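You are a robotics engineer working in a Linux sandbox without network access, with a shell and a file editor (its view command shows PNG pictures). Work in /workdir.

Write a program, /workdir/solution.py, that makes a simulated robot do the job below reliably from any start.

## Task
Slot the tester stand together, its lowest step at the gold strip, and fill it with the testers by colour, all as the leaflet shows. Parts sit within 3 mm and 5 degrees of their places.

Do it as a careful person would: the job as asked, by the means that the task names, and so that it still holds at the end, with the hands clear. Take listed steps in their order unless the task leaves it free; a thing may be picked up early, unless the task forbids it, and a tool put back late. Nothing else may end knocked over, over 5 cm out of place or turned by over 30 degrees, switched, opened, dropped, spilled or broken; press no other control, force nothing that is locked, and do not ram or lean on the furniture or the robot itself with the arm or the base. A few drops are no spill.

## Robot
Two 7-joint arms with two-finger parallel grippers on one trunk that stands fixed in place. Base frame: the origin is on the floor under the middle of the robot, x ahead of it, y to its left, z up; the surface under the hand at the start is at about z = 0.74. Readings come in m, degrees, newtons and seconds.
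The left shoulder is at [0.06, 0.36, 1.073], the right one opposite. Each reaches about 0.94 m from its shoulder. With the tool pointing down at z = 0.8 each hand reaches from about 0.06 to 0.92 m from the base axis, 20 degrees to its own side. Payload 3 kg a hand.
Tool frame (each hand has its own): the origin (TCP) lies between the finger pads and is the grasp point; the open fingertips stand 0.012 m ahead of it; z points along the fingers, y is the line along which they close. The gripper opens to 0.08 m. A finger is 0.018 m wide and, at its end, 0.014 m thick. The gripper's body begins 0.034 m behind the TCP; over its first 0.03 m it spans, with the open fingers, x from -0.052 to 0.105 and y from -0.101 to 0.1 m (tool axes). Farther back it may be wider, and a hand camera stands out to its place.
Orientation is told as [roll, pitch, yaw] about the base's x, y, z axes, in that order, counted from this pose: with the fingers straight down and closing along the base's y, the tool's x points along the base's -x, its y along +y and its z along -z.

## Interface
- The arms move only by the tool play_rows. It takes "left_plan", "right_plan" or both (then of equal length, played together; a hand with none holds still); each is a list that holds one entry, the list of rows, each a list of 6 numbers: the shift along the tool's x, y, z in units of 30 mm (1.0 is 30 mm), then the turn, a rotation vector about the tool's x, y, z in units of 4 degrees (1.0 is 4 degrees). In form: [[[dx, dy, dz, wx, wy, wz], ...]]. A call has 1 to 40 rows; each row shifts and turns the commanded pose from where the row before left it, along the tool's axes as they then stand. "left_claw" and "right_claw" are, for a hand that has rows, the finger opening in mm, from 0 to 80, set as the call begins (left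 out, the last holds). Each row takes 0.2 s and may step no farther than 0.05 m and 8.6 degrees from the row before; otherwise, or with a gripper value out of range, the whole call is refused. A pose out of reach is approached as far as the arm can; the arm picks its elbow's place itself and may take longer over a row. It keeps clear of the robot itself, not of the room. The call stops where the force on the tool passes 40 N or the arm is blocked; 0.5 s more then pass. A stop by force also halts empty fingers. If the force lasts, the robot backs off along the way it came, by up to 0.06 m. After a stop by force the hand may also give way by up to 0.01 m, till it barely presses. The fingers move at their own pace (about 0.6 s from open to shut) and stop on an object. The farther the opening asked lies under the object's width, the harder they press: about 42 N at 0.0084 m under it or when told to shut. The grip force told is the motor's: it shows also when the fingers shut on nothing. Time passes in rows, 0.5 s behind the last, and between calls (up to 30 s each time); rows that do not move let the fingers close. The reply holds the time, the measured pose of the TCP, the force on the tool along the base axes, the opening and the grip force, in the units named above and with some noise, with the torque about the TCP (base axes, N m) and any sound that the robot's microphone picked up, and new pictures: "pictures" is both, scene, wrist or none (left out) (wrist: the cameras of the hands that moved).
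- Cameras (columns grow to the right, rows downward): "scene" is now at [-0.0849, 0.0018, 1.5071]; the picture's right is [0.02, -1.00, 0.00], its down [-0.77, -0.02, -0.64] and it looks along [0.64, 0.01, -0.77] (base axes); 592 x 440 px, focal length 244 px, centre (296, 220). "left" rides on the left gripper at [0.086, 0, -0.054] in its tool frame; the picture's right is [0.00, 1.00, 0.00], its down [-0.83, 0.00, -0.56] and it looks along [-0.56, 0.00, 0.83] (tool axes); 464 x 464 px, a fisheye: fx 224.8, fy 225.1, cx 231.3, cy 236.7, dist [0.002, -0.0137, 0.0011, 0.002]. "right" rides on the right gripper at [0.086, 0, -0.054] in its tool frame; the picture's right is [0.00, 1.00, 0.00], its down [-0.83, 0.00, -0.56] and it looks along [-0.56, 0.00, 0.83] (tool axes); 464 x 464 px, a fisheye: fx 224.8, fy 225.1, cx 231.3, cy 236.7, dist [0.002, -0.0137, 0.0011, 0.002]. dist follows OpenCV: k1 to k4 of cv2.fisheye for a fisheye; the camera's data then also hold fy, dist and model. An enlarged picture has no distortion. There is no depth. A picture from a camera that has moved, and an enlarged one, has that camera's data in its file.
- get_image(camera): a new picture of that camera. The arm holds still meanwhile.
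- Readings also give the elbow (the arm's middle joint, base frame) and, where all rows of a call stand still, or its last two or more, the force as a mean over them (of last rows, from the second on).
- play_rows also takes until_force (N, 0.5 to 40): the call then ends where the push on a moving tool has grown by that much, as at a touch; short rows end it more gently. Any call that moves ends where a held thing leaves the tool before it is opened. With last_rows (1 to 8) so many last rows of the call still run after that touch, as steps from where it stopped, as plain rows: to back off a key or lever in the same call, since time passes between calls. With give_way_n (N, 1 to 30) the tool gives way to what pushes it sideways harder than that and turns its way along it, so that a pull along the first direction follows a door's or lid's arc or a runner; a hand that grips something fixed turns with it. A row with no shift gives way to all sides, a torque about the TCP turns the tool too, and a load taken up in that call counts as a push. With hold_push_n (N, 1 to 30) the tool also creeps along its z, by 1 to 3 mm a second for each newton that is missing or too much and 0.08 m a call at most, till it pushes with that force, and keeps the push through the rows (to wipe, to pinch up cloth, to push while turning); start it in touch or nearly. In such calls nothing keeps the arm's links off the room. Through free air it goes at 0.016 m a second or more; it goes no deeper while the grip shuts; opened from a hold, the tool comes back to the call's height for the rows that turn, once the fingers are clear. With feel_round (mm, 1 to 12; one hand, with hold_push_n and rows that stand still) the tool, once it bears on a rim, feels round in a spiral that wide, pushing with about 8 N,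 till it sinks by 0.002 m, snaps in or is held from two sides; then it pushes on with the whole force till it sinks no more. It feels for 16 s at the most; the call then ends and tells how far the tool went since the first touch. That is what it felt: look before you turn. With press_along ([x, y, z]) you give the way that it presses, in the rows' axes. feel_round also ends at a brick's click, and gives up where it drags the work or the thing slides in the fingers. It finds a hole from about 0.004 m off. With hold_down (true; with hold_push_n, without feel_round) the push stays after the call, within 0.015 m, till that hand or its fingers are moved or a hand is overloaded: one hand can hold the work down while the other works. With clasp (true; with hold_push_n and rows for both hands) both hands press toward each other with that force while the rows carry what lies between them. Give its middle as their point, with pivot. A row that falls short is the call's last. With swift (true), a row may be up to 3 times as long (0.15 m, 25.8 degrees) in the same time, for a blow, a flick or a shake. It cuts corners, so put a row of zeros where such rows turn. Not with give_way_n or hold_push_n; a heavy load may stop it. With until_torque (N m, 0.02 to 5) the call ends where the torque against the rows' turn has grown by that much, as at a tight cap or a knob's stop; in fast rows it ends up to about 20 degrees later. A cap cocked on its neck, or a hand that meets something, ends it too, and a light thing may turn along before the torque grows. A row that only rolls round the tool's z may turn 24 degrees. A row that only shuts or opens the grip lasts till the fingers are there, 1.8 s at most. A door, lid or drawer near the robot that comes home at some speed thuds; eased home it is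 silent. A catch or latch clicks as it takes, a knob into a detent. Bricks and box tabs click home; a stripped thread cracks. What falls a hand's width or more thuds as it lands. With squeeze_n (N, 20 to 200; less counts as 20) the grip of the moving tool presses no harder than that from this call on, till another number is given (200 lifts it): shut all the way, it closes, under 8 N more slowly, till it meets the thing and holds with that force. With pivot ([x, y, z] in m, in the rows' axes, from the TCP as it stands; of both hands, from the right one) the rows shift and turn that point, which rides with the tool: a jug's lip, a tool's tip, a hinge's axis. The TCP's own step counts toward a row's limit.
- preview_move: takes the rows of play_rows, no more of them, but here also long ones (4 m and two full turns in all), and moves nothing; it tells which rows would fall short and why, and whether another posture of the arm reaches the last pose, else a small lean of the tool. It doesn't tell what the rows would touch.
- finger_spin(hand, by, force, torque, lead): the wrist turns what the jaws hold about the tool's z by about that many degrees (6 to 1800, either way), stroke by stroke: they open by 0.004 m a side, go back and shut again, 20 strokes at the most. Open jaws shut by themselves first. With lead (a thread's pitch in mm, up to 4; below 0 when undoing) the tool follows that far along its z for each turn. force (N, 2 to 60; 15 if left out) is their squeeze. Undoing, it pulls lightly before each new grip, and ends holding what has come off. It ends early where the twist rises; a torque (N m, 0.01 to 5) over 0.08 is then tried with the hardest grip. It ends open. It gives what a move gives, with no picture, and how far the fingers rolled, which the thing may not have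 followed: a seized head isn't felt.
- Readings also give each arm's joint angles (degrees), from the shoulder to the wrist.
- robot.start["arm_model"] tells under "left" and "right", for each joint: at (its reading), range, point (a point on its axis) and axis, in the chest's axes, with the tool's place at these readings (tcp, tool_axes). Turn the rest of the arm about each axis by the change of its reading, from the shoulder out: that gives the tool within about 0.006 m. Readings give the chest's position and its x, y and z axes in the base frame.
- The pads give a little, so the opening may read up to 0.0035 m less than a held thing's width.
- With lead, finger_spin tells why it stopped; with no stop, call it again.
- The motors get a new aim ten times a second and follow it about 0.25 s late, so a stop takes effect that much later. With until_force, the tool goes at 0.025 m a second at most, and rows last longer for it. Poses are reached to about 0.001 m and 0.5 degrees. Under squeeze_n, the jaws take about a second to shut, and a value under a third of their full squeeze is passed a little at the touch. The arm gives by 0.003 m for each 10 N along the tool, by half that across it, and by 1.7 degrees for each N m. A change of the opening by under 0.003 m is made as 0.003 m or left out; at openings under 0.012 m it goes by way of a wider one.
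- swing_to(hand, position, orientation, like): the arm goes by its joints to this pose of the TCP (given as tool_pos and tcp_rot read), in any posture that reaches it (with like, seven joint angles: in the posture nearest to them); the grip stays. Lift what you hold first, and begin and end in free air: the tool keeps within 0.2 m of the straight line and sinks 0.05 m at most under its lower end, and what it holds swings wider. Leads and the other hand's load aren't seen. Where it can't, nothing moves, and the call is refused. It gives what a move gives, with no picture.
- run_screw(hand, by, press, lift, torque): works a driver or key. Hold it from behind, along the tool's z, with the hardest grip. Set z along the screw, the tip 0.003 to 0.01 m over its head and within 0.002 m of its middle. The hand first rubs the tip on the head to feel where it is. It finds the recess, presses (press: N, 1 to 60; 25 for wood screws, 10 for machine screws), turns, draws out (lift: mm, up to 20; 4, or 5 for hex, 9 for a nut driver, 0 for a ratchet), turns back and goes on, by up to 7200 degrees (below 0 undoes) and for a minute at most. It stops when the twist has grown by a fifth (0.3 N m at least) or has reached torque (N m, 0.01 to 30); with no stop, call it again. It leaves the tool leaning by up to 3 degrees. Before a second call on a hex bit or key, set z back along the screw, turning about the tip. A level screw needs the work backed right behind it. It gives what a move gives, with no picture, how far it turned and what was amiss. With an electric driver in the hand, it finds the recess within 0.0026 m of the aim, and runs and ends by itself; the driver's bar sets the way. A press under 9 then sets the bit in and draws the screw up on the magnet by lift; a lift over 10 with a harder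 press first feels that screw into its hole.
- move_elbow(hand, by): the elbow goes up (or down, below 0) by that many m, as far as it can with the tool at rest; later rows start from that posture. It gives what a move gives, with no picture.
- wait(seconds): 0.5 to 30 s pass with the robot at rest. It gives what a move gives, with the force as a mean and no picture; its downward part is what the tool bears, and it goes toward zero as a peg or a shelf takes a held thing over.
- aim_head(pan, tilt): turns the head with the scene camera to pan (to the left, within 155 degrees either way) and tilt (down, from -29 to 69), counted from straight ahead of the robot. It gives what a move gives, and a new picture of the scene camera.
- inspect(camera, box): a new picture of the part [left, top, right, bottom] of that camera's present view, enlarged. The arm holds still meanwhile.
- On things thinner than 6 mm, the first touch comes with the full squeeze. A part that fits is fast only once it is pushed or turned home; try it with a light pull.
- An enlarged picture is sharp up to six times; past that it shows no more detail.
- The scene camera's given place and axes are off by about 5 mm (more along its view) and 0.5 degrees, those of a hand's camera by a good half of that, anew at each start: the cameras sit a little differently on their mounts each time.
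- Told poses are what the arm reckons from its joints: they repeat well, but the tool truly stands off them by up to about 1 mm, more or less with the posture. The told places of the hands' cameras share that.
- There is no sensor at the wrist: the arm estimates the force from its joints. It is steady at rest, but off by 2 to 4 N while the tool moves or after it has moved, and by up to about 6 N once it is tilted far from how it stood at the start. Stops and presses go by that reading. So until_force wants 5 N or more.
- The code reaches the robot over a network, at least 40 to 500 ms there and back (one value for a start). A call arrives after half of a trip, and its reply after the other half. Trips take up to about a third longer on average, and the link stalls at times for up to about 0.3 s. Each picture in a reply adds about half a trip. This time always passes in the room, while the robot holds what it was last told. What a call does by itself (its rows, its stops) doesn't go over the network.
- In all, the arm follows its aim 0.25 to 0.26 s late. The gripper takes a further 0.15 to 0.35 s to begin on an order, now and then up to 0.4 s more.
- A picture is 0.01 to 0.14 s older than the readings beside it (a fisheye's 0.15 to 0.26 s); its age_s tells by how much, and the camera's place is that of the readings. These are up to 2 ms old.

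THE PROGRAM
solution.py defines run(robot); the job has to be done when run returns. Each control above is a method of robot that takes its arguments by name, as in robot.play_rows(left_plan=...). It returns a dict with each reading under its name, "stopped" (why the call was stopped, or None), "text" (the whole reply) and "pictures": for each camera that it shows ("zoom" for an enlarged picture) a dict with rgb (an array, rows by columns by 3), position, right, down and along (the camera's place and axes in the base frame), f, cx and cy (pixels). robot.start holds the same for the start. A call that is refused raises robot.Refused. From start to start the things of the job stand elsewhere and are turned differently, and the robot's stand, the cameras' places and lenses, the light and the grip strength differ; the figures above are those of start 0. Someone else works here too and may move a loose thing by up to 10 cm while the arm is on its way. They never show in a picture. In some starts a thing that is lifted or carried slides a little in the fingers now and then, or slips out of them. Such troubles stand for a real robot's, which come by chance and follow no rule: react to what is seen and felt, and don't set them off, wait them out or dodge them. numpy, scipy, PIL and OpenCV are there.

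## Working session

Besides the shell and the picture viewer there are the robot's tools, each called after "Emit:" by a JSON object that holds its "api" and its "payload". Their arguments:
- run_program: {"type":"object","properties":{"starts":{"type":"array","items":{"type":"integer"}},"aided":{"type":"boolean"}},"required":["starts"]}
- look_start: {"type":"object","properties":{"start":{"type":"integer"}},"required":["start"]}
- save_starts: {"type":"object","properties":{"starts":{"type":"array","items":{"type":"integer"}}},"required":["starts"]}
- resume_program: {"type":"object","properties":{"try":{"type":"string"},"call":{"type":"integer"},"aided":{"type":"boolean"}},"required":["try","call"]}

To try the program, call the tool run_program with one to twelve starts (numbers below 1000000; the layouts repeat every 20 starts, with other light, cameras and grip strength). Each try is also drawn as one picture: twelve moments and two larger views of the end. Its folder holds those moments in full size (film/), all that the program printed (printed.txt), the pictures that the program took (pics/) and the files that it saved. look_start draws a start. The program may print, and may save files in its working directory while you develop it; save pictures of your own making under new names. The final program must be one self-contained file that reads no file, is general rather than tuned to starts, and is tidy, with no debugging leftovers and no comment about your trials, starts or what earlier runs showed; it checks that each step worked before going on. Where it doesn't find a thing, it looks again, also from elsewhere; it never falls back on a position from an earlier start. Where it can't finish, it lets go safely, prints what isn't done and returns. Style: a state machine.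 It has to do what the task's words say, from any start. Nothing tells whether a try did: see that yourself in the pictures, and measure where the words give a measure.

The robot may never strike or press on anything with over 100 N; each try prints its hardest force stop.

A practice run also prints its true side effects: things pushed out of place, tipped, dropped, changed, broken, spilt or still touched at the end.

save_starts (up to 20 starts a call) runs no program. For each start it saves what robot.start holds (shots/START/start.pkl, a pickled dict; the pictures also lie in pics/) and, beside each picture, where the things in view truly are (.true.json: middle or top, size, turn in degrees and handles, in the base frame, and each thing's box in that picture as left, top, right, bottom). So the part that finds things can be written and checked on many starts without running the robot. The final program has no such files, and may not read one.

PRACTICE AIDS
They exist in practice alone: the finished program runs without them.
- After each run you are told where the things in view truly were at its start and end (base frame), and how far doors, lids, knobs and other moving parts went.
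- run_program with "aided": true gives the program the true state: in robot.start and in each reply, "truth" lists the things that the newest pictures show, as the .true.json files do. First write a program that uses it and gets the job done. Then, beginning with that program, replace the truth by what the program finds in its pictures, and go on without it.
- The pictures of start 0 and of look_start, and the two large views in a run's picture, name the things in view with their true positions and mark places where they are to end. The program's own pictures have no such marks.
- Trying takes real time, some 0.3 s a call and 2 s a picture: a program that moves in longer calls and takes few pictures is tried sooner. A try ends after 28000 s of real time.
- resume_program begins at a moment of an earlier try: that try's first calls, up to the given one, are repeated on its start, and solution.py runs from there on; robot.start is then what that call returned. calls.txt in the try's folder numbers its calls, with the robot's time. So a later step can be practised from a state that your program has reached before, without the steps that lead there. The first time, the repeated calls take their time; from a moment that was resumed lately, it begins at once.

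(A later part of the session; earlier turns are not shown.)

```bash
cd /workdir; wc -l src/*.py dev/*; ls runs | tail -20
```

```text
   99 src/00_head.py
  223 src/10_shapes.py
  233 src/20_vision.py
  125 src/25_finding.py
   85 src/30_kinematics.py
  104 src/40_arms.py
  180 src/50_world.py
  199 src/60_planning.py
  362 src/70_job.py
    3 dev/build.sh
   23 dev/dbg.py
   32 dev/exp1.py
   47 dev/lib0.py
  101 dev/log.py
   18 dev/mont.py
   20 dev/ortho.py
    3 dev/resume.sh
    7 dev/stop1.py
    3 dev/sum.sh
    5 dev/truth.py
 1872 total
008_start25
008_start26
008_start27
008_start28
008_start29
009_start0
010_start40
010_start43
010_start46
010_start49
011_start42
011_start44
012_start60
012_start61
012_start62
012_start63
013_start60
013_start61
013_start62
013_start63
```

```bash
cd /workdir; cat src/00_head.py src/10_shapes.py src/20_vision.py
```

```text
"""Slot the tester stand together and fill it with the testers, as its leaflet shows.

The job runs as a state machine (class Job). Things are found by their colours and then measured by
fitting their edges in the pictures; each one is measured again in the fingers and in its seat.
Lengths are in millimetres and angles in degrees; a pose is a 4 x 4 matrix in the base frame.
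"""
from dataclasses import dataclass
from functools import cache, cached_property

import cv2
import numpy as np
from scipy.optimize import least_squares
from scipy.spatial import cKDTree
from scipy.spatial.transform import Rotation

TABLE_Z = 740.0


# ---------------------------------------------------------------------------------------------------
# Poses
# ---------------------------------------------------------------------------------------------------

def frame(position=(0, 0, 0), axes=None):
    pose = np.eye(4)
    pose[:3, 3] = position
    if axes is not None:
        pose[:3, :3] = axes
    return pose


def shift(x=0.0, y=0.0, z=0.0):
    return frame((x, y, z))


def turn(x=0.0, y=0.0, z=0.0):
    """A turn by a rotation vector."""
    return frame(axes=Rotation.from_rotvec([x, y, z], degrees=True).as_matrix())


def nudge(change):
    """The pose for six numbers: a shift and a rotation vector."""
    return shift(*change[:3]) @ turn(*change[3:6])


def change_of(pose):
    """The six numbers of a pose; the reverse of nudge."""
    return np.r_[pose[:3, 3], Rotation.from_matrix(pose[:3, :3]).as_rotvec(degrees=True)]


def inverse(pose):
    return frame(-pose[:3, :3].T @ pose[:3, 3], pose[:3, :3].T)


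def apply(pose, points):
    return np.asarray(points, float) @ pose[:3, :3].T + pose[:3, 3]


def yaw_of(pose):
    """How far a pose is turned about the vertical, judged by its y axis."""
    return np.degrees(np.arctan2(-pose[0, 1], pose[1, 1]))


def tilt_of(pose):
    return np.degrees(np.arccos(np.clip(pose[2, 2], -1, 1)))


def raised(pose, height):
    return shift(z=height) @ pose


def distance(a, b):
    return float(np.linalg.norm(a[:3, 3] - b[:3, 3]))


def angle_between(a, b):
    return float(np.linalg.norm(change_of(inverse(a) @ b)[3:]))


def unit(vectors):
    vectors = np.asarray(vectors, float)
    return vectors / np.maximum(np.linalg.norm(vectors, axis=-1, keepdims=True), 1e-9)


def grid(*axes):
    return np.stack(np.meshgrid(*axes, indexing="ij"), -1).reshape(-1, len(axes))


def slab(x0, x1, y0, y1, z, step=22):
    return grid(*[np.linspace(a, b, int((b - a) / step) + 1) for a, b in ((x0, x1), (y0, y1))], [z])


def circle(radius, count=24, centre=(0, 0)):
    angles = np.arange(count) * 2 * np.pi / count
    return np.c_[np.cos(angles), np.sin(angles)] * radius + centre


def rectangle(x0, x1, y0, y1):
    return np.array([(x0, y0), (x1, y0), (x1, y1), (x0, y1)], float)


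# ---------------------------------------------------------------------------------------------------
# Shapes: edges for the cameras, solids for hiding and for keeping clear
# ---------------------------------------------------------------------------------------------------

@dataclass
class Solid:
    """A box, its upright edges rounded by radius (a cylinder where it has no width of its own)."""
    pose: np.ndarray
    half: np.ndarray
    radius: float = 0.0

    def moved(self, pose):
        return Solid(pose @ self.pose, self.half, self.radius)

    @property
    def extent(self):
        return self.half + (self.radius, self.radius, 0)

    def distance(self, points):
        excess = np.abs((points - self.pose[:3, 3]) @ self.pose[:3, :3]) - self.half
        x, y, z = excess[..., 0], excess[..., 1], excess[..., 2]
        side = np.hypot(np.maximum(x, 0), np.maximum(y, 0)) + np.minimum(np.maximum(x, y), 0) - self.radius
        return np.hypot(np.maximum(side, 0), np.maximum(z, 0)) + np.minimum(np.maximum(side, z), 0)

    def hides(self, eye, points, grow=0.0):
        """Which of the points lie behind this solid as seen from eye."""
        start = (eye - self.pose[:3, 3]) @ self.pose[:3, :3]
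        ray = (points - eye) @ self.pose[:3, :3]
        ray = np.where(np.abs(ray) < 1e-9, 1e-9, ray)
        near, far = (-self.extent - grow - start) / ray, (self.extent + grow - start) / ray
        enter, leave = np.minimum(near, far).max(-1), np.maximum(near, far).min(-1)
        return (enter < leave) & (enter < 1) & (leave > 0)

    def skin(self, step):
        """Points all over the surface."""
        points = grid(*[np.linspace(-e, e, int(np.ceil(2 * e / step)) + 1) for e in self.extent])
        points = points[(np.abs(points) > self.extent - 1e-6).any(1)]
        if self.radius:
            points[:, :2] *= np.minimum(1, self.radius / np.maximum(np.hypot(*points[:, :2].T), 1e-6))[:, None]
        return apply(self.pose, points)


def box(x0, x1, y0, y1, z0, z1):
    low, high = np.array([x0, y0, z0], float), np.array([x1, y1, z1], float)
    return Solid(frame((low + high) / 2), np.abs(high - low) / 2)


def cylinder(radius, z0, z1):
    return Solid(shift(z=(z0 + z1) / 2), np.array([0, 0, abs(z1 - z0) / 2]), radius)


def moved(solids, pose):
    return [solid.moved(pose) for solid in solids]


def clearance(points, solids):
    """The least distance from each set of points (last axis but one) to the solids."""
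    least = np.full(points.shape[:-2], 200.0)
    low, high = points.reshape(-1, 3).min(0), points.reshape(-1, 3).max(0)
    for solid in solids:
        reach = np.abs(solid.pose[:3, :3]) @ solid.extent + 60
        if (solid.pose[:3, 3] > low - reach).all() and (solid.pose[:3, 3] < high + reach).all():
            least = np.minimum(least, solid.distance(points).min(-1))
    return least


class Shape:
    """A flat-faced part. Each edge sample is a point, a tangent and the normals of its two faces."""

    def __init__(self, solids=()):
        self.solids = list(solids)
        self.samples = np.zeros((0, 4, 3))

    def line(self, a, b, face, other_face, step=4.0, least=1):
        a, b = np.array(a, float), np.array(b, float)
        count = max(least, int(np.linalg.norm(b - a) / step))
        shares = (np.arange(count) + 1) / (count + 1) if least > 1 else (np.arange(count) + 0.5) / count
        rows = [(a + share * (b - a), unit(b - a), face, other_face) for share in shares]
        self.samples = np.concatenate([self.samples, np.array(rows, float)])

    def prism(self, outline, low, high, upright=False):
        """An anticlockwise outline in x, y drawn out along z, or (upright) one in x, z drawn out along y."""
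        order = [0, 2, 1] if upright else [0, 1, 2]
        outline = np.array(outline, float)
        sides = np.roll(outline, -1, 0) - outline
        normals = np.c_[unit(sides[:, ::-1] * (1, -1)), np.zeros(len(sides))][:, order]
        axis = np.eye(3)[2][order]
        for i, (corner, side) in enumerate(zip(outline, sides)):
            ends = [np.r_[corner, level][order] for level in (low, high)]
            self.line(*ends, normals[i - 1], normals[i], step=3.0, least=4)
            if np.hypot(*side) > 4:
                for end, face in zip(ends, (-axis, axis)):
                    self.line(end, end + np.r_[side, 0][order], normals[i], face)
        return self

    def rim(self, outline, z, up=1):
        """The outline of an opening or an inlay in a level face."""
        for a, b in zip(outline, np.roll(outline, -1, 0)):
            self.line((*a, z), (*b, z), (0, 0, up), (0, 0, up), step=3.0)
        return self

    def add(self, other, pose):
        samples = other.samples @ pose[:3, :3].T
        samples[:, 0] += pose[:3, 3]
        self.samples = np.concatenate([self.samples, samples])
        self.solids += moved(other.solids, pose)
        return self

    def edges(self, eye):
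        """Points and tangents of the edges that show from eye."""
        points, tangents = self.samples[:, 0], self.samples[:, 1]
        facing = np.einsum("nk,nfk->nf", unit(eye - points), self.samples[:, 2:])
        grazing = (facing.min(1) > 0) & (facing.min(1) < 0.06)
        seen = (facing.max(1) > 0.01) & ~grazing
        for solid in self.solids:
            seen &= ~solid.hides(eye, points + 0.3 * self.samples[:, 2:].sum(1), grow=-0.1)
        return points[seen], tangents[seen]

    @cached_property
    def skin(self):
        return np.concatenate([solid.skin(10) for solid in self.solids])


class Turned(Shape):
    """A round part: a stack of (radius, bottom, top) cylinders on the z axis."""

    def __init__(self, *stack):
        super().__init__(cylinder(*piece) for piece in stack)
        self.stack = stack

    def edges(self, eye):
        points, tangents = [], []
        bearing, span = np.arctan2(eye[1], eye[0]), np.hypot(*eye[:2])
        for index, (radius, bottom, top) in enumerate(self.stack):
            limb = np.arccos(min(1.0, radius / max(span, 1e-6)))
            for angle in (bearing - limb, bearing + limb) if limb > 0.2 else ():
                for z in np.arange(bottom + 2, top - 1, 2.0):
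                    points.append((radius * np.cos(angle), radius * np.sin(angle), z))
                    tangents.append((0, 0, 1))
            ends = [(bottom, -1)] * (index == 0) + [(top, 1)] * (index == len(self.stack) - 1)
            for z, outward in ends:
                arc = np.pi if (eye[2] - z) * outward > 0 else limb
                for angle in bearing + np.linspace(-arc, arc, int(arc * radius) + 1):
                    points.append((radius * np.cos(angle), radius * np.sin(angle), z))
                    tangents.append((-np.sin(angle), np.cos(angle), 0))
        points, tangents = np.array(points, float), np.array(tangents, float)
        along_ray = eye + (points - eye)[:, None] * np.linspace(0.5, 0.995, 60)[:, None]
        seen = clearance(along_ray, self.solids) > -0.5
        return points[seen], tangents[seen]


CHAMFER = 1.5
CHEEK_X = 108.3  # how far each cheek stands from the stand's middle
STEPS = ((-73, 20), (-15, 52), (43, 84))  # middle and height of the cheek's steps


def tab(middle, width, foot, height):
    """The outline of a chamfered tab, from right to left."""
    right, left, top, ease = middle + width / 2, middle - width / 2, foot + height, CHAMFER
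    return [(right, foot), (right, top - ease), (right - ease, top), (left + ease, top), (left, top - ease), (left, foot)]


def notch(middle, width, mouth, depth):
    """The outline of a notch with a chamfered mouth, from right to left; it opens upward if depth > 0."""
    right, left, ease = middle + width / 2, middle - width / 2, np.sign(depth) * CHAMFER
    return [(right + CHAMFER, mouth), (right, mouth - ease), (right, mouth - depth),
            (left, mouth - depth), (left, mouth - ease), (left - CHAMFER, mouth)]


def make_cheek():
    """x runs from the low front to the post at the back; z = 0 is the shoulder above the tenon."""
    outline = [(-102, 0), (-80, 0), (-80, -12.5), (-78.5, -14), (78.5, -14), (80, -12.5), (80, 0), (102, 0), (102, 135)]
    outline += notch(87, 7, 135, 22) + [(72, 135)]
    solids = [box(-80, 80, -4.5, 4.5, -14, 0), box(72, 102, -4.5, 4.5, 0, 135)]
    for middle, height in STEPS[::-1]:
        outline += [(middle + 29, height)] + (notch(5, 7, height, 20) if height == 52 else [])
        outline += tab(middle, 20, height, 12) + [(middle - 29, height)]
        solids += [box(middle - 29, middle + 29, -4.5, 4.5, 0, height),
                   box(middle - 10, middle + 10, -4.5, 4.5, height, height + 11)]
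    return Shape(solids).prism(outline, -4.5, 4.5, upright=True)


def make_board(height, notch_depth):
    """The brace or the sign, standing on its notched edge."""
    outline = [(-125, 0)] + notch(-CHEEK_X, 10, 0, -notch_depth)[::-1] + notch(CHEEK_X, 10, 0, -notch_depth)[::-1]
    outline += [(125, 0), (125, height), (-125, height)]
    return Shape([box(-125, 125, -3, 3, 0, height)]).prism(outline, -3, 3, upright=True)


def make_shelf(pockets, radius):
    shape = Shape([box(-125, 125, -27, 27, 0, 12)]).prism(rectangle(-125, 125, -27, 27), 0, 12)
    for x in (-CHEEK_X, CHEEK_X):
        hole = rectangle(x - 5, x + 5, -10.5, 10.5)
        shape.rim(hole, 12).rim(hole, 0, up=-1)
    for x in pockets:
        shape.rim(circle(radius, 32, (x, 0)), 12)
    return shape


def make_plinth():
    """z = 0 is the top; the gold strip runs along the front, at -y."""
    shape = Shape([box(-135, 135, -112, 112, -26, 0)]).prism(rectangle(-135, 135, -112, 112), -26, 0)
    for x in (-CHEEK_X, CHEEK_X):
        shape.rim(rectangle(x - 5, x + 5, -75.5, 85.5), 0)
    shape.rim(rectangle(-90, 90, -110, -100), 0)
    x, y, z = shape.samples[:, 0].T
    shape.samples = shape.samples[(y > -111) | (abs(x) > 94) | (z < -1)]  # the strip outshines the edge beside it
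    return shape


BOTTLE_POCKETS, POT_POCKETS = (-75, -25, 25, 75), (-64.1, 0, 64.1)
PLINTH, CHEEK, BRACE, SIGN = make_plinth(), make_cheek(), make_board(40, 20), make_board(110, 14)
BOTTLE_SHELF, POT_SHELF = make_shelf(BOTTLE_POCKETS, 14.85), make_shelf(POT_POCKETS, 21)
SPRAY = Turned((13.9, 0, 53), (9.3, 57, 88))
DROPPER = Turned((13.9, 0, 53), (9.3, 57, 70), (5.6, 70, 88))
POT = Turned((19.5, 0, 28), (20, 28, 41))
RACK = Shape([box(-135, 135, -95, 95, -20, 0)]).prism(rectangle(-135, 135, -95, 95), -20, 0)
RACK_SLOTS = ((CHEEK, shift(y=75)), (CHEEK, shift(y=25)), (BRACE, shift(0, -25, -14)), (SIGN, shift(0, -75, -14)))

LEAFLET_FACE = turn(y=30)
LEAFLET = Shape([box(0, 195, -212, 212, 0, 4)])
LEAFLET.add(Shape([box(0, 4, -212, 212, 0, 304)]).prism(rectangle(0, 4, -212, 212), 0, 304), LEAFLET_FACE)

# ---------------------------------------------------------------------------------------------------
# Pictures
# ---------------------------------------------------------------------------------------------------

TABLE_RGB = np.array([116, 140, 165], np.float32) / 255
# Hue, saturation and brightness of each material, once a picture is balanced on the table's blue.
COLOURS = {
    "table": (210, 0.30, 0.60), "shade": (212, 0.30, 0.38), "wood": (39, 0.40, 0.68), "walnut": (23, 0.37, 0.32),
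    "rack": (31, 0.48, 0.42), "sign": (110, 0.18, 0.20), "white": (60, 0.04, 0.80), "grey": (60, 0.04, 0.50),
    "yellow": (45, 0.69, 0.72), "green": (112, 0.32, 0.58), "pink": (340, 0.29, 0.72), "purple": (264, 0.44, 0.52),
    "teal": (178, 0.55, 0.52), "black": (220, 0.06, 0.21), "brown": (17, 0.52, 0.33), "red": (2, 0.63, 0.50),
    "orange": (28, 0.70, 0.72), "blue": (228, 0.55, 0.48),
}


def sample(image, pixels):
    """The image's values at an array of pixels with three axes; 0 outside."""
    pixels = np.clip(pixels, -1e4, 1e4).astype(np.float32)
    return cv2.remap(image, pixels[..., 0], pixels[..., 1], cv2.INTER_LINEAR)


class View:
    """A picture, with the pose of its camera and the solids of the hand that carries it."""

    def __init__(self, picture, correction=np.eye(4), hand=()):
        self.rgb = np.asarray(picture["rgb"], np.float32) / 255
        axes = np.array([picture["right"], picture["down"], picture["along"]], float).T
        self.told = frame(np.array(picture["position"]) * 1000, Rotation.from_matrix(axes).as_matrix())
        self.pose = self.told @ correction
        self.focal = np.array([picture["f"], picture.get("fy", picture["f"])], float)
        self.centre = np.array([picture["cx"], picture["cy"]], float)
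        self.distortion = picture["dist"] if picture.get("model") == "fisheye" else None
        self.size = np.array(self.rgb.shape[1::-1])
        self.hand = list(hand)

    @property
    def eye(self):
        return self.pose[:3, 3]

    def project(self, points):
        """Pixels of points that are given in the camera's axes."""
        if self.distortion is None:
            return self.centre + self.focal * points[..., :2] / np.maximum(points[..., 2:], 1e-3)
        radius = np.maximum(np.hypot(points[..., 0], points[..., 1]), 1e-9)
        angle = np.minimum(np.arctan2(radius, points[..., 2]), 1.5)
        bent = angle * (1 + sum(k * angle ** (2 * i + 2) for i, k in enumerate(self.distortion)))
        return self.centre + self.focal * points[..., :2] * (bent / radius)[..., None]

    def pixels(self, points):
        return self.project(apply(inverse(self.pose), points))

    def contains(self, pixels, margin=3):
        inside = ((pixels > margin) & (pixels < self.size - 1 - margin)).all(-1)
        if self.distortion is not None:
            inside &= np.linalg.norm(pixels - self.centre, axis=-1) < self.size[0] / 2 + 14 - margin
        return inside

    def shows(self, points, blockers):
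        """Which of the points are in sight."""
        seen = sample(self.free, self.pixels(points)[None])[0] > 0.99
        for solid in blockers:
            seen &= ~solid.hides(self.eye, points + unit(self.eye - points), grow=-0.2)
        return seen

    def share(self, materials):
        return sum(self.materials[name] for name in materials) * self.free

    @cached_property
    def free(self):
        """1 where the picture shows the room, 0 where it shows the hand or nothing."""
        mask = self.contains(grid(*map(np.arange, self.size)), 0).reshape(self.size).T.astype(np.uint8).copy()
        for solid in self.hand:
            points = solid.skin(8)
            for piece in np.array_split(points[np.argsort(self.pixels(points)[:, 0])], 1 + len(points) // 150):
                cv2.fillConvexPoly(mask, cv2.convexHull(self.pixels(piece).round().astype(np.int32)), 0)
        return cv2.erode(mask, np.ones((7, 7), np.uint8)).astype(np.float32)

    @cached_property
    def gradient(self):
        """The change of each colour along x and y, as a share of the brightness round about."""
        smooth, level = (cv2.GaussianBlur(self.rgb, (0, 0), blur) for blur in (0.8, 6))
        return [cv2.Sobel(smooth, cv2.CV_32F, dx, 1 - dx, scale=1 / 8) / (level + 0.12) for dx in (1, 0)]

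    @cached_property
    def balanced(self):
        """The picture scaled so that the table has its own blue."""
        pixels = self.pixels(grid(np.arange(300, 800, 8), np.arange(-550, 550, 8), [TABLE_Z]))[None]
        seen = sample(self.rgb, pixels)[sample(self.free, pixels) > 0.99]
        blueness = (seen[:, 2] - seen[:, 0]) / (seen.sum(1) + 0.1)
        if len(seen) < 30:
            return self.rgb
        table = seen[blueness > np.percentile(blueness, 90) - 0.045]
        return cv2.GaussianBlur(self.rgb, (0, 0), 0.6) * TABLE_RGB / np.median(table, 0)

    @cached_property
    def materials(self):
        """For each material, how likely each pixel shows it."""
        hue, saturation, brightness = cv2.split(cv2.cvtColor(self.balanced.astype(np.float32), cv2.COLOR_RGB2HSV))
        hue, brightness = np.radians(hue), np.log(brightness + 0.04)
        likely = {}
        for name, (h, s, v) in COLOURS.items():
            off_hue = 2 * saturation * s * (1 - np.cos(hue - np.float32(np.radians(h)))) / 0.055 ** 2
            off_rest = ((saturation - s) / (0.05 + 0.1 * s)) ** 2 + ((brightness - np.float32(np.log(v + 0.04))) / 0.24) ** 2
            likely[name] = (1 + (off_hue + off_rest) / 8) ** -5
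        total = sum(likely.values()) + 0.002
        return {name: (value / total).astype(np.float32) for name, value in likely.items()}


# ---------------------------------------------------------------------------------------------------
# Measuring things, by their edges
# ---------------------------------------------------------------------------------------------------

@dataclass
class Fit:
    pose: np.ndarray
    quality: float  # the share of the expected edges that the pictures show
    count: int      # how many edge samples were expected


def edge_profiles(view, pixels, normals, reach):
    """The strength (0 to 1) of edges found across each expected edge, and their exact offsets."""
    offsets = np.arange(-reach - 1, reach + 2)
    line = pixels[:, None] + offsets[:, None] * normals[:, None]
    tangents = normals[:, ::-1] * (1, -1)
    gx, gy = (sum(sample(part, line + along * tangents[:, None]) for along in (-1.5, 0, 1.5)) / 3 for part in view.gradient)
    across, along = (np.linalg.norm(gx * way[:, :1, None] + gy * way[:, 1:, None], axis=-1) for way in (normals, tangents))
    before, here, after = across[:, :-2], across[:, 1:-1], across[:, 2:]
    clean = np.maximum(here - 1.5 * along[:, 1:-1], 0) ** 2
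    strength = clean / (clean + 0.025 ** 2) * (here > before) * (here >= after) * view.contains(line[:, 1:-1])
    return strength, offsets[1:-1] + 0.5 * (after - before) / np.maximum(2 * here - before - after, 1e-9)


def gather_edges(shape, views, placing, guess, spread, blockers):
    """For the shape's edges in sight: how they move with each unknown, and the edges found near them."""
    found = []
    for view in views:
        to_camera = placing(guess, view)
        points, tangents = shape.edges(inverse(to_camera)[:3, 3])
        pixels = view.project(apply(to_camera, points))
        ways = view.project(apply(to_camera, points + 0.1 * tangents)) - pixels
        lengths = np.linalg.norm(ways, axis=1)
        seen = view.contains(pixels) & (lengths * np.linalg.norm(apply(to_camera, points), axis=1) > 0.02 * view.focal[0])
        in_room = apply(view.pose @ to_camera, points)
        for solid in list(blockers) + view.hand:
            seen &= ~solid.hides(view.eye, in_room + 1.0 * unit(view.eye - in_room), grow=-0.2)
        if seen.any():
            points, pixels, normals = points[seen], pixels[seen], unit(ways[seen, ::-1] * (1, -1))
            slopes = [((view.project(apply(placing(guess + 0.01 * step, view), points)) - pixels) * normals).sum(1) * 100
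                      for step in np.eye(len(guess))]
            found.append((view, pixels, normals, np.array(slopes).T))
    if not found:
        return None
    slopes = np.concatenate([item[3] for item in found])
    reach = int(np.clip(2.2 * np.percentile(np.linalg.norm(slopes * spread, axis=1), 85), 5, 60))
    profiles = [edge_profiles(view, pixels, normals, reach) for view, pixels, normals, _ in found]
    return slopes, np.concatenate([p[0] for p in profiles]), np.concatenate([p[1] for p in profiles])


def best_jump(slopes, strength, spread, guess, prior):
    """The change of the unknowns that lays most expected edges on found ones, by narrowing random trials."""
    random = np.random.default_rng(0)
    chosen = random.permutation(len(slopes))[:450]
    slopes, strength, reach = slopes[chosen], strength[chosen].astype(np.float32), strength.shape[1] // 2
    width = max(1.0, 0.2 * np.median(np.linalg.norm(slopes * spread, axis=1)))
    seeds, scatter = np.zeros((1, len(spread))), spread
    for _ in range(5):
        trials = seeds[random.integers(len(seeds), size=2500)] + random.normal(size=(2500, len(spread))) * scatter
        trials = np.concatenate([seeds, trials])
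        padded = np.pad(strength, ((0, 0), (int(3 * width) + 2,) * 2))
        near = np.max([np.roll(padded, k, 1) * np.exp(-0.5 * (k / width) ** 2)
                       for k in range(-int(2.5 * width), int(2.5 * width) + 1)], 0)
        columns = np.clip((trials @ slopes.T + reach + int(3 * width) + 2.5).astype(int), 0, near.shape[1] - 1)
        scores = near[np.arange(len(slopes)), columns].mean(1) - 0.002 * (((guess + trials) / prior) ** 2).sum(1)
        seeds = trials[np.argsort(-scores)[:25]]
        scatter, width = scatter * 0.45, max(0.9, width * 0.7)
    return seeds[0]


def fit_edges(shape, views, placing, prior, blockers=(), jumps=2):
    """Fit unknowns, expected near 0 within prior, where placing(unknowns, view) puts the shape in a camera."""
    prior = np.maximum(np.array(prior, float), 1e-4)
    guess, quality, count = np.zeros(len(prior)), 0.0, 0
    for share in [1, 0.4, 0.4][:jumps] + [0, 0]:
        edges = gather_edges(shape, views, placing, guess, prior * share, blockers)
        if edges is None or len(edges[0]) < 12:
            return guess, 0.0, 0
        slopes, strength, offsets = edges
        change = best_jump(slopes, strength, prior * share, guess, prior) if share else np.zeros(len(prior))
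        for width in (1.5, 1.0, 0.8, 0.7, 0.7):
            misses = offsets - (slopes @ change)[:, None]
            match = strength * np.exp(-0.5 * (misses / width) ** 2)
            weights, misses = match.max(1), misses[np.arange(len(match)), match.argmax(1)]
            weighted = slopes.T * weights * min(1, 400 / len(weights))  # samples along an edge err alike
            change += np.linalg.solve(weighted @ slopes + np.diag(prior ** -2.0),
                                      weighted @ misses - (guess + change) / prior ** 2)
        guess, quality, count = guess + change, float(((np.abs(misses) < 1.0) & (weights > 0.15)).mean()), len(misses)
    return guess, quality, count


def fit_pose(shape, views, pose, prior, blockers=(), pivot=np.eye(4), jumps=2):
    """Measure a thing expected at pose; prior tells how far it may be off along and about the pivot's axes."""
    def placed(change):
        return pose @ pivot @ nudge(change) @ inverse(pivot)

    change, quality, count = fit_edges(shape, views, lambda change, view: inverse(view.pose) @ placed(change),
                                       prior, blockers, jumps)
    return Fit(placed(change), quality, count)



def fit_camera(shots, plinth, camera_prior, play, blockers):
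    """Correct a camera by its shots of the plinth, each a list of views from one place; the plinth may be off by play.

    Sets the views right, and gives the camera's correction and the plinth's fit.
    """
    def placing(change, view):
        return inverse(view.told @ nudge(change[:6])) @ plinth @ nudge(change[6:])

    def misses(change):
        return np.r_[np.ravel([apply(placing(change, shot[0]), corners) - there for shot, there in zip(shots, seen)]),
                     change / prior]

    prior = np.array([*camera_prior, play, play, 0.5, 1e-3, 1e-3, play / 4])
    corners, views = slab(-135, 135, -112, 112, 0, 200), sum(shots, [])
    seen = [apply(inverse(shot[0].pose) @ fit_pose(PLINTH, shot, plinth, (10, 10, 5, 0.4, 0.4, 1.5), blockers, jumps=3).pose,
                  corners) for shot in shots]
    rough = least_squares(misses, np.zeros(12), x_scale=prior).x
    fine, quality, count = fit_edges(PLINTH, views, lambda change, view: placing(rough + change, view), prior, blockers, jumps=0)
    change = rough + fine
    for view in views:
        view.pose = view.told @ nudge(change[:6])
    return nudge(change[:6]), Fit(plinth @ nudge(change[6:] * (1, 1, 0, 0, 0, 1)), quality, count)
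```

```bash
cd /workdir; cat src/25_finding.py src/30_kinematics.py src/40_arms.py
```

```text
# ---------------------------------------------------------------------------------------------------
# Finding things, by colour first
# ---------------------------------------------------------------------------------------------------

TABLE_AREA = (150, 1000, -700, 750)
CELL = 4.0


@dataclass
class Looks:
    """How a thing shows on the table: patches of (materials, weight, points) that count for or against it."""
    shape: Shape
    rest: np.ndarray  # the shape's pose over its spot on the table
    yaws: range
    patches: list

    def __post_init__(self):
        self.patches = [(names.split(), weight, np.array(points, float)) for names, weight, points in self.patches]

    def matches(self, view, area, count):
        """The spots within the area where the patches suit a picture best."""
        rim = int(max(np.hypot(*points[:, :2].T).max() for _, _, points in self.patches) / CELL) + 2
        xs, ys = (np.arange(low - rim * CELL, high + rim * CELL, CELL) for low, high in (area[:2], area[2:]))
        rows, columns = len(xs) - 2 * rim, len(ys) - 2 * rim
        scores = np.zeros((len(self.yaws), rows, columns), np.float32)
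        for materials, weight, points in self.patches:
            for z in np.unique(points[:, 2]):
                pixels = view.pixels(grid(xs, ys, [TABLE_Z + z])).reshape(len(xs), len(ys), 2)
                layer = sample(view.share(materials), pixels) * np.float32(weight / len(points))
                for score, yaw in zip(scores, self.yaws):
                    for i, j in (apply(turn(z=yaw), points[points[:, 2] == z])[:, :2] / CELL).round().astype(int) + rim:
                        score += layer[i:i + rows, j:j + columns]
        best, best_yaw = scores.max(0), scores.argmax(0)
        for _ in range(count):
            i, j = np.unravel_index(best.argmax(), best.shape)
            if best[i, j] > 0.2:
                yield shift(xs[i + rim], ys[j + rim], TABLE_Z) @ turn(z=self.yaws[best_yaw[i, j]])
            cv2.circle(best, (int(j), int(i)), int(30 / CELL), -1, -1)

    def score(self, views, spot, blockers):
        """How well the patches suit all the pictures, leaving out what is hidden."""
        total = 0.0
        for materials, weight, points in self.patches:
            points = apply(spot, points)
            shares = np.concatenate([sample(view.share(materials), view.pixels(points)[None])[0][view.shows(points, blockers)]
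                                     for view in views])
            total += weight * shares.sum() / max(len(shares), 0.5 * len(points))
        return total

    def find(self, views, blockers, area=TABLE_AREA, count=3):
        """All likely places, the best first, as (merit, pose); none of them overlaps a blocker."""
        spots, found = [spot for view in views for spot in self.matches(view, area, count)], []
        scored = sorted(((self.score(views, spot, blockers), spot) for spot in spots), key=lambda item: -item[0])
        for score, spot in scored:
            skin = apply(spot @ self.rest, self.shape.skin)
            known = any(np.linalg.norm((spot @ self.rest - pose)[:3, 3]) < 20 for _, pose in found)
            if score > 0.25 and not known and np.mean(clearance(skin[:, None], blockers) < 1) < 0.15:
                fit = fit_pose(self.shape, views, spot @ self.rest, (5, 5, 0, 0, 0, 2.5 * (len(self.yaws) > 1)), blockers,
                               pivot=inverse(self.rest))
                found.append((score * fit.quality, fit.pose))
        return sorted(found, key=lambda item: -item[0])


def border(x, y, z):
    points = slab(-x, x, -y, y, z)
    return points[(np.abs(points[:, :2]) > (x - 1, y - 1)).any(1)]


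def rings(radius, heights, count=6):
    return [(*point, z) for z in heights for point in circle(radius, count)]


def shelf_looks(shape):
    rails = np.r_[slab(-120, 120, -22, -22, 12, 16), slab(-120, 120, 22, 22, 12, 16), slab(-100, 100, 0, 0, 12)]
    return Looks(shape, np.eye(4), range(-90, 90, 4), [("wood yellow", 1, rails), ("wood yellow", -0.7, border(134, 36, 12))])


def tester_looks(shape, materials):
    if shape is POT:
        inside, around = rings(13, (20, 40)) + rings(5, (40,)), rings(34, (20, 40), 10)
    else:
        inside, around = rings(7, (8, 48)) + rings(2, (76, 83)), rings(27, (8, 48, 83), 8)
    return Looks(shape, np.eye(4), range(1), [(materials, 1.2, inside), (materials, -1, around)])


def loaded_rack():
    shape = Shape().add(RACK, np.eye(4))
    for part, slot in RACK_SLOTS:
        shape.add(part, slot)
    return shape


PLINTH_LOOKS = Looks(PLINTH, shift(z=26), range(-180, 180, 5), [
    ("walnut brown", 0.7, slab(-125, 125, -85, 102, 26, 30)), ("walnut brown", -0.6, border(150, 127, 26)),
    ("yellow wood orange", 0.4, slab(-80, 80, -105, -105, 26))])
RACK_LOOKS = Looks(loaded_rack(), shift(z=20), range(-180, 180, 5), [
    ("sign black", 0.6, grid(range(-115, 116, 23), [-75], [35, 60, 108])),
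    ("rack wood walnut", 0.5, slab(-125, 125, -50, 85, 20, 30)), ("table shade", -0.5, border(127, 87, 20)),
    ("sign black", -0.6, grid([-140, 140], [-75], [35, 60, 108]))])
LEAFLET_LOOKS = Looks(LEAFLET, np.eye(4), range(-30, 31, 5), [
    ("white grey", 0.6, apply(LEAFLET_FACE, np.r_[grid([0], range(-200, 201, 25), [8]), grid([0], [-205, 205], [30, 60, 90])])),
    ("white grey", -0.6, slab(-14, -14, -200, 200, 0)), ("table shade", 0.2, grid([-10, 10, 30], [-235, 235], [0])),
    ("table shade", -1, apply(LEAFLET_FACE, grid([0], range(-200, 201, 40), [30, 90]))),
    ("walnut brown wood rack sign", 0.5, apply(LEAFLET_FACE, grid([0], range(-180, -39, 20), [45, 60, 75])))])


def shelf_kind(views, pose):
    """The shelf whose pockets suit the pictures best."""
    def quality(pockets, radius):
        rims = Shape()
        for x in pockets:
            rims.rim(circle(radius, 32, (x, 0)), 12)
        return fit_pose(rims, views, pose, (1, 1, 0, 0, 0, 0), jumps=0).quality

    return POT_SHELF if quality(POT_POCKETS, 21) > quality(BOTTLE_POCKETS, 14.85) else BOTTLE_SHELF


def table_outline(views):
    """The convex outline of what the pictures show of the table's top."""
    xs, ys = np.arange(*TABLE_AREA[:2], CELL), np.arange(*TABLE_AREA[2:], CELL)
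    points = grid(xs, ys, [TABLE_Z]).reshape(len(xs), len(ys), 3)
    blue = np.max([sample(view.share(["table", "shade"]), view.pixels(points)) for view in views], 0) > 0.6
    wide = cv2.morphologyEx(blue.astype(np.uint8), cv2.MORPH_OPEN, np.ones((9, 9), np.uint8))
    return cv2.convexHull(points[wide > 0][:, :2].astype(np.float32))

# ---------------------------------------------------------------------------------------------------
# The hand and the arm as geometry
# ---------------------------------------------------------------------------------------------------

DOWN = turn(y=180)  # the tool with its fingers straight down, closing along y, its camera toward -x
PALM = [box(-18, 18, -101, 101, -105, -34), box(-52, -18, -17, 17, -81, -45)]
CAMERA_AND_WRIST = [box(75, 110, -13, 13, -81, -47), box(18, 85, -13, 13, -102, -72), cylinder(90, -150, -108)]


def fingers(opening):
    return [box(-9, 9, side * opening / 2, side * (opening / 2 + thickness), *span)
            for side in (-1, 1) for thickness, span in ((14.5, (-12, 12)), (21, (-22, -12)), (26, (-34, -22)))]


@cache
def hand_skin(opening):
    return np.concatenate([solid.skin(7) for solid in fingers(opening)] + [solid.skin(12) for solid in PALM + CAMERA_AND_WRIST])


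def tool_pose(position, yaw=0.0, lean=0.0):
    """The tool pointing down, turned by yaw, with the hand leaning toward its camera's side."""
    return shift(*position) @ turn(z=yaw) @ turn(y=-lean) @ DOWN


class Chain:
    """An arm's joints; works on many postures at once."""
    LIMB_RADIUS = 68

    def __init__(self, model, chest):
        self.rest = np.array(model["at"], float)
        self.axes = unit(model["axis"]) @ chest[:3, :3].T
        self.points = apply(chest, np.array(model["point"]) * 1000)
        self.low, self.high = np.array(model["range"], float).T
        axes = Rotation.from_matrix(np.array(model["tool_axes"]).T).as_matrix()
        self.tool = chest @ frame(np.array(model["tcp"]) * 1000, axes)
        self.shoulder = self.points[0]

    def forward(self, joints):
        """The tool's poses, and each joint's axis and point."""
        pose = np.tile(np.eye(4), (len(joints), 1, 1))
        axes, points = [], []
        for axis, point, angle in zip(self.axes, self.points, np.radians(joints - self.rest).T):
            axes.append(pose[:, :3, :3] @ axis)
            points.append(pose[:, :3, :3] @ point + pose[:, :3, 3])
            step = np.tile(np.eye(4), (len(joints), 1, 1))
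            step[:, :3, :3] = Rotation.from_rotvec(angle[:, None] * axis).as_matrix()
            step[:, :3, 3] = point - step[:, :3, :3] @ point
            pose = pose @ step
        return pose @ self.tool, np.stack(axes, 1), np.stack(points, 1)

    def limbs(self, joints):
        """The middles of balls that fill the forearm and the wrist."""
        _, _, points = self.forward(joints)
        return points[:, 3, None] + (points[:, 4] - points[:, 3])[:, None] * np.linspace(0, 1, 7)[:, None]

    def first_guess(self, poses):
        """Elbow-up postures that face the poses, with the last joint turned to suit them."""
        offset = poses[:, :3, 3] - 200 * poses[:, :3, 2] - self.shoulder
        joints = np.tile([0.0, 25, 0, 95, 0, 60, 0], (len(poses), 1))
        joints[:, 0] = np.degrees(np.arctan2(offset[:, 1], offset[:, 0])) * np.sign(self.axes[0, 2])
        tools, axes, _ = self.forward(joints)
        across = np.cross(tools[:, :3, 1], poses[:, :3, 1])
        roll = np.degrees(np.arctan2((across * axes[:, 6]).sum(1), (tools[:, :3, 1] * poses[:, :3, 1]).sum(1)))
        middle = (self.low[6] + self.high[6]) / 2
        joints[:, 6] = (roll - middle + 180) % 360 - 180 + middle
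        return joints

    def solve(self, poses, guess=None):
        """Postures for the poses, and for each the room (degrees) left to the joints' ends; below 0 if out of reach."""
        poses = np.asarray(poses)
        joints = self.first_guess(poses) if guess is None else np.array(np.broadcast_to(guess, (len(poses), 7)))
        low = np.maximum(self.low, [-180, -180, -180, 30, -180, -180, -360])
        for step in range(30):
            tools, axes, points = self.forward(joints)
            twist = Rotation.from_matrix(poses[:, :3, :3] @ tools[:, :3, :3].transpose(0, 2, 1)).as_rotvec()
            error = np.c_[(poses[:, :3, 3] - tools[:, :3, 3]) / 300, twist]
            jacobian = np.concatenate([np.cross(axes, tools[:, None, :3, 3] - points) / 300, axes], 2)
            solver = jacobian @ np.linalg.inv(jacobian.transpose(0, 2, 1) @ jacobian + 0.002 * np.eye(6))
            crowding = np.maximum(low + 25 - joints, 0) - np.maximum(joints + 25 - self.high, 0)
            wish = np.radians(0.8 * crowding - joints * [0, 0, 0.25, 0, 0.05, 0, 0])[..., None] * (step < 24)
            change = wish + solver @ (error[..., None] - jacobian.transpose(0, 2, 1) @ wish)
            joints += np.clip(np.degrees(change[..., 0]), -20, 20)
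        room = np.minimum(joints - low, self.high - joints).min(1)
        return joints, np.where(np.abs(error).max(1) < 0.003, room, -99.0)

# ---------------------------------------------------------------------------------------------------
# Driving the robot
# ---------------------------------------------------------------------------------------------------

class Stopped(Exception):
    """A move that should have been free met something, or lost what it carried."""


class Link:
    """The robot's controls, and its latest readings."""

    def __init__(self, robot):
        self.robot, self.reply = robot, robot.start

    def call(self, control, **arguments):
        self.reply = getattr(self.robot, control)(**arguments)
        return self.reply

    def close_up(self, points):
        """The part of the scene picture that shows the points, enlarged."""
        whole = View(self.reply["pictures"]["scene"])
        pixels = np.clip(whole.pixels(points), 0, whole.size)
        frame_box = [int(value) for value in (*pixels.min(0), *pixels.max(0))]
        return self.robot.inspect(camera="scene", box=frame_box)["pictures"]["zoom"]


class Arm:
    """One arm: its readings, its moves, its camera and what it holds."""

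    def __init__(self, link, side):
        start = link.robot.start
        chest = frame(np.array(start["chest position"]) * 1000, np.array(start["chest axes"]).T)
        self.link, self.side = link, side
        self.chain = Chain(start["arm_model"][side], chest)
        self.aim = self.pose
        self.camera_correction = np.eye(4)

    def reading(self, name):
        return np.array(self.link.reply[f"{self.side}_{name}"], float)

    @property
    def pose(self):
        axes = Rotation.from_euler("xyz", self.reading("tcp_rot"), degrees=True).as_matrix()
        return frame(self.reading("tool_pos") * 1000, axes) @ DOWN

    @property
    def joints(self):
        return self.reading("joint angles")

    @property
    def gap(self):
        return float(self.reading("finger_gap")) * 1000

    def play(self, rows, opening=None, **options):
        """Play rows of changes in mm and degrees; tells whether they ran to their end."""
        if opening is not None:
            options[f"{self.side}_claw"] = float(opening)
        rows = (np.array(rows) / (30, 30, 30, 4, 4, 4)).tolist()
        return not self.link.call("play_rows", **{f"{self.side}_plan": [rows]}, **options)["stopped"]

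    def glide(self, *poses, step=45, rest=0, **options):
        """Go through the poses in straight lines; with until_force, tells whether the tool met nothing."""
        rows, here = [], self.aim
        for pose in poses:
            change = change_of(inverse(here) @ pose)
            count = int(max(np.linalg.norm(change[:3]) / step, np.linalg.norm(change[3:]) / 8)) + 1
            stations = [nudge(change * k / count) for k in range(count + 1)]
            rows += [change_of(inverse(a) @ b) for a, b in zip(stations, stations[1:])]
            here = pose
        rows += [np.zeros(6)] * rest
        through = all(self.play(rows[k:k + 40], **options) for k in range(0, len(rows), 40))
        self.note_arrival(here)
        if not through and "until_force" not in options:
            raise Stopped(self.link.reply["stopped"])
        return through

    def set_fingers(self, opening):
        self.play([np.zeros(6)], opening)

    def press(self, force, **options):
        """Push straight down with a force."""
        self.play([np.zeros(6)] * 3, hold_push_n=force, press_along=(-self.aim[2, :3]).tolist(), **options)
        self.aim = self.pose

    def swing(self, pose, joints):
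        """Go by the joints to a pose in free air."""
        angles = Rotation.from_matrix((pose @ inverse(DOWN))[:3, :3]).as_euler("xyz", degrees=True)
        reply = self.link.call("swing_to", hand=self.side, position=(pose[:3, 3] / 1000).tolist(),
                               orientation=angles.tolist(), like=np.array(joints).tolist())
        self.note_arrival(pose)
        if reply["stopped"]:
            raise Stopped(reply["stopped"])

    def note_arrival(self, pose):
        """Rows go on from the pose last commanded, unless the tool was kept from it."""
        miss = change_of(inverse(pose) @ self.pose)
        self.aim = pose if np.linalg.norm(miss[:3]) < 1.5 and np.linalg.norm(miss[3:]) < 0.8 else self.pose

    def look(self, *poses, **options):
        """Go through the poses, come to rest and take a picture."""
        self.glide(*poses, rest=2, pictures="wrist", **options)
        return View(self.link.reply["pictures"][self.side], self.camera_correction,
                    moved(fingers(self.gap) + PALM, self.pose))
```

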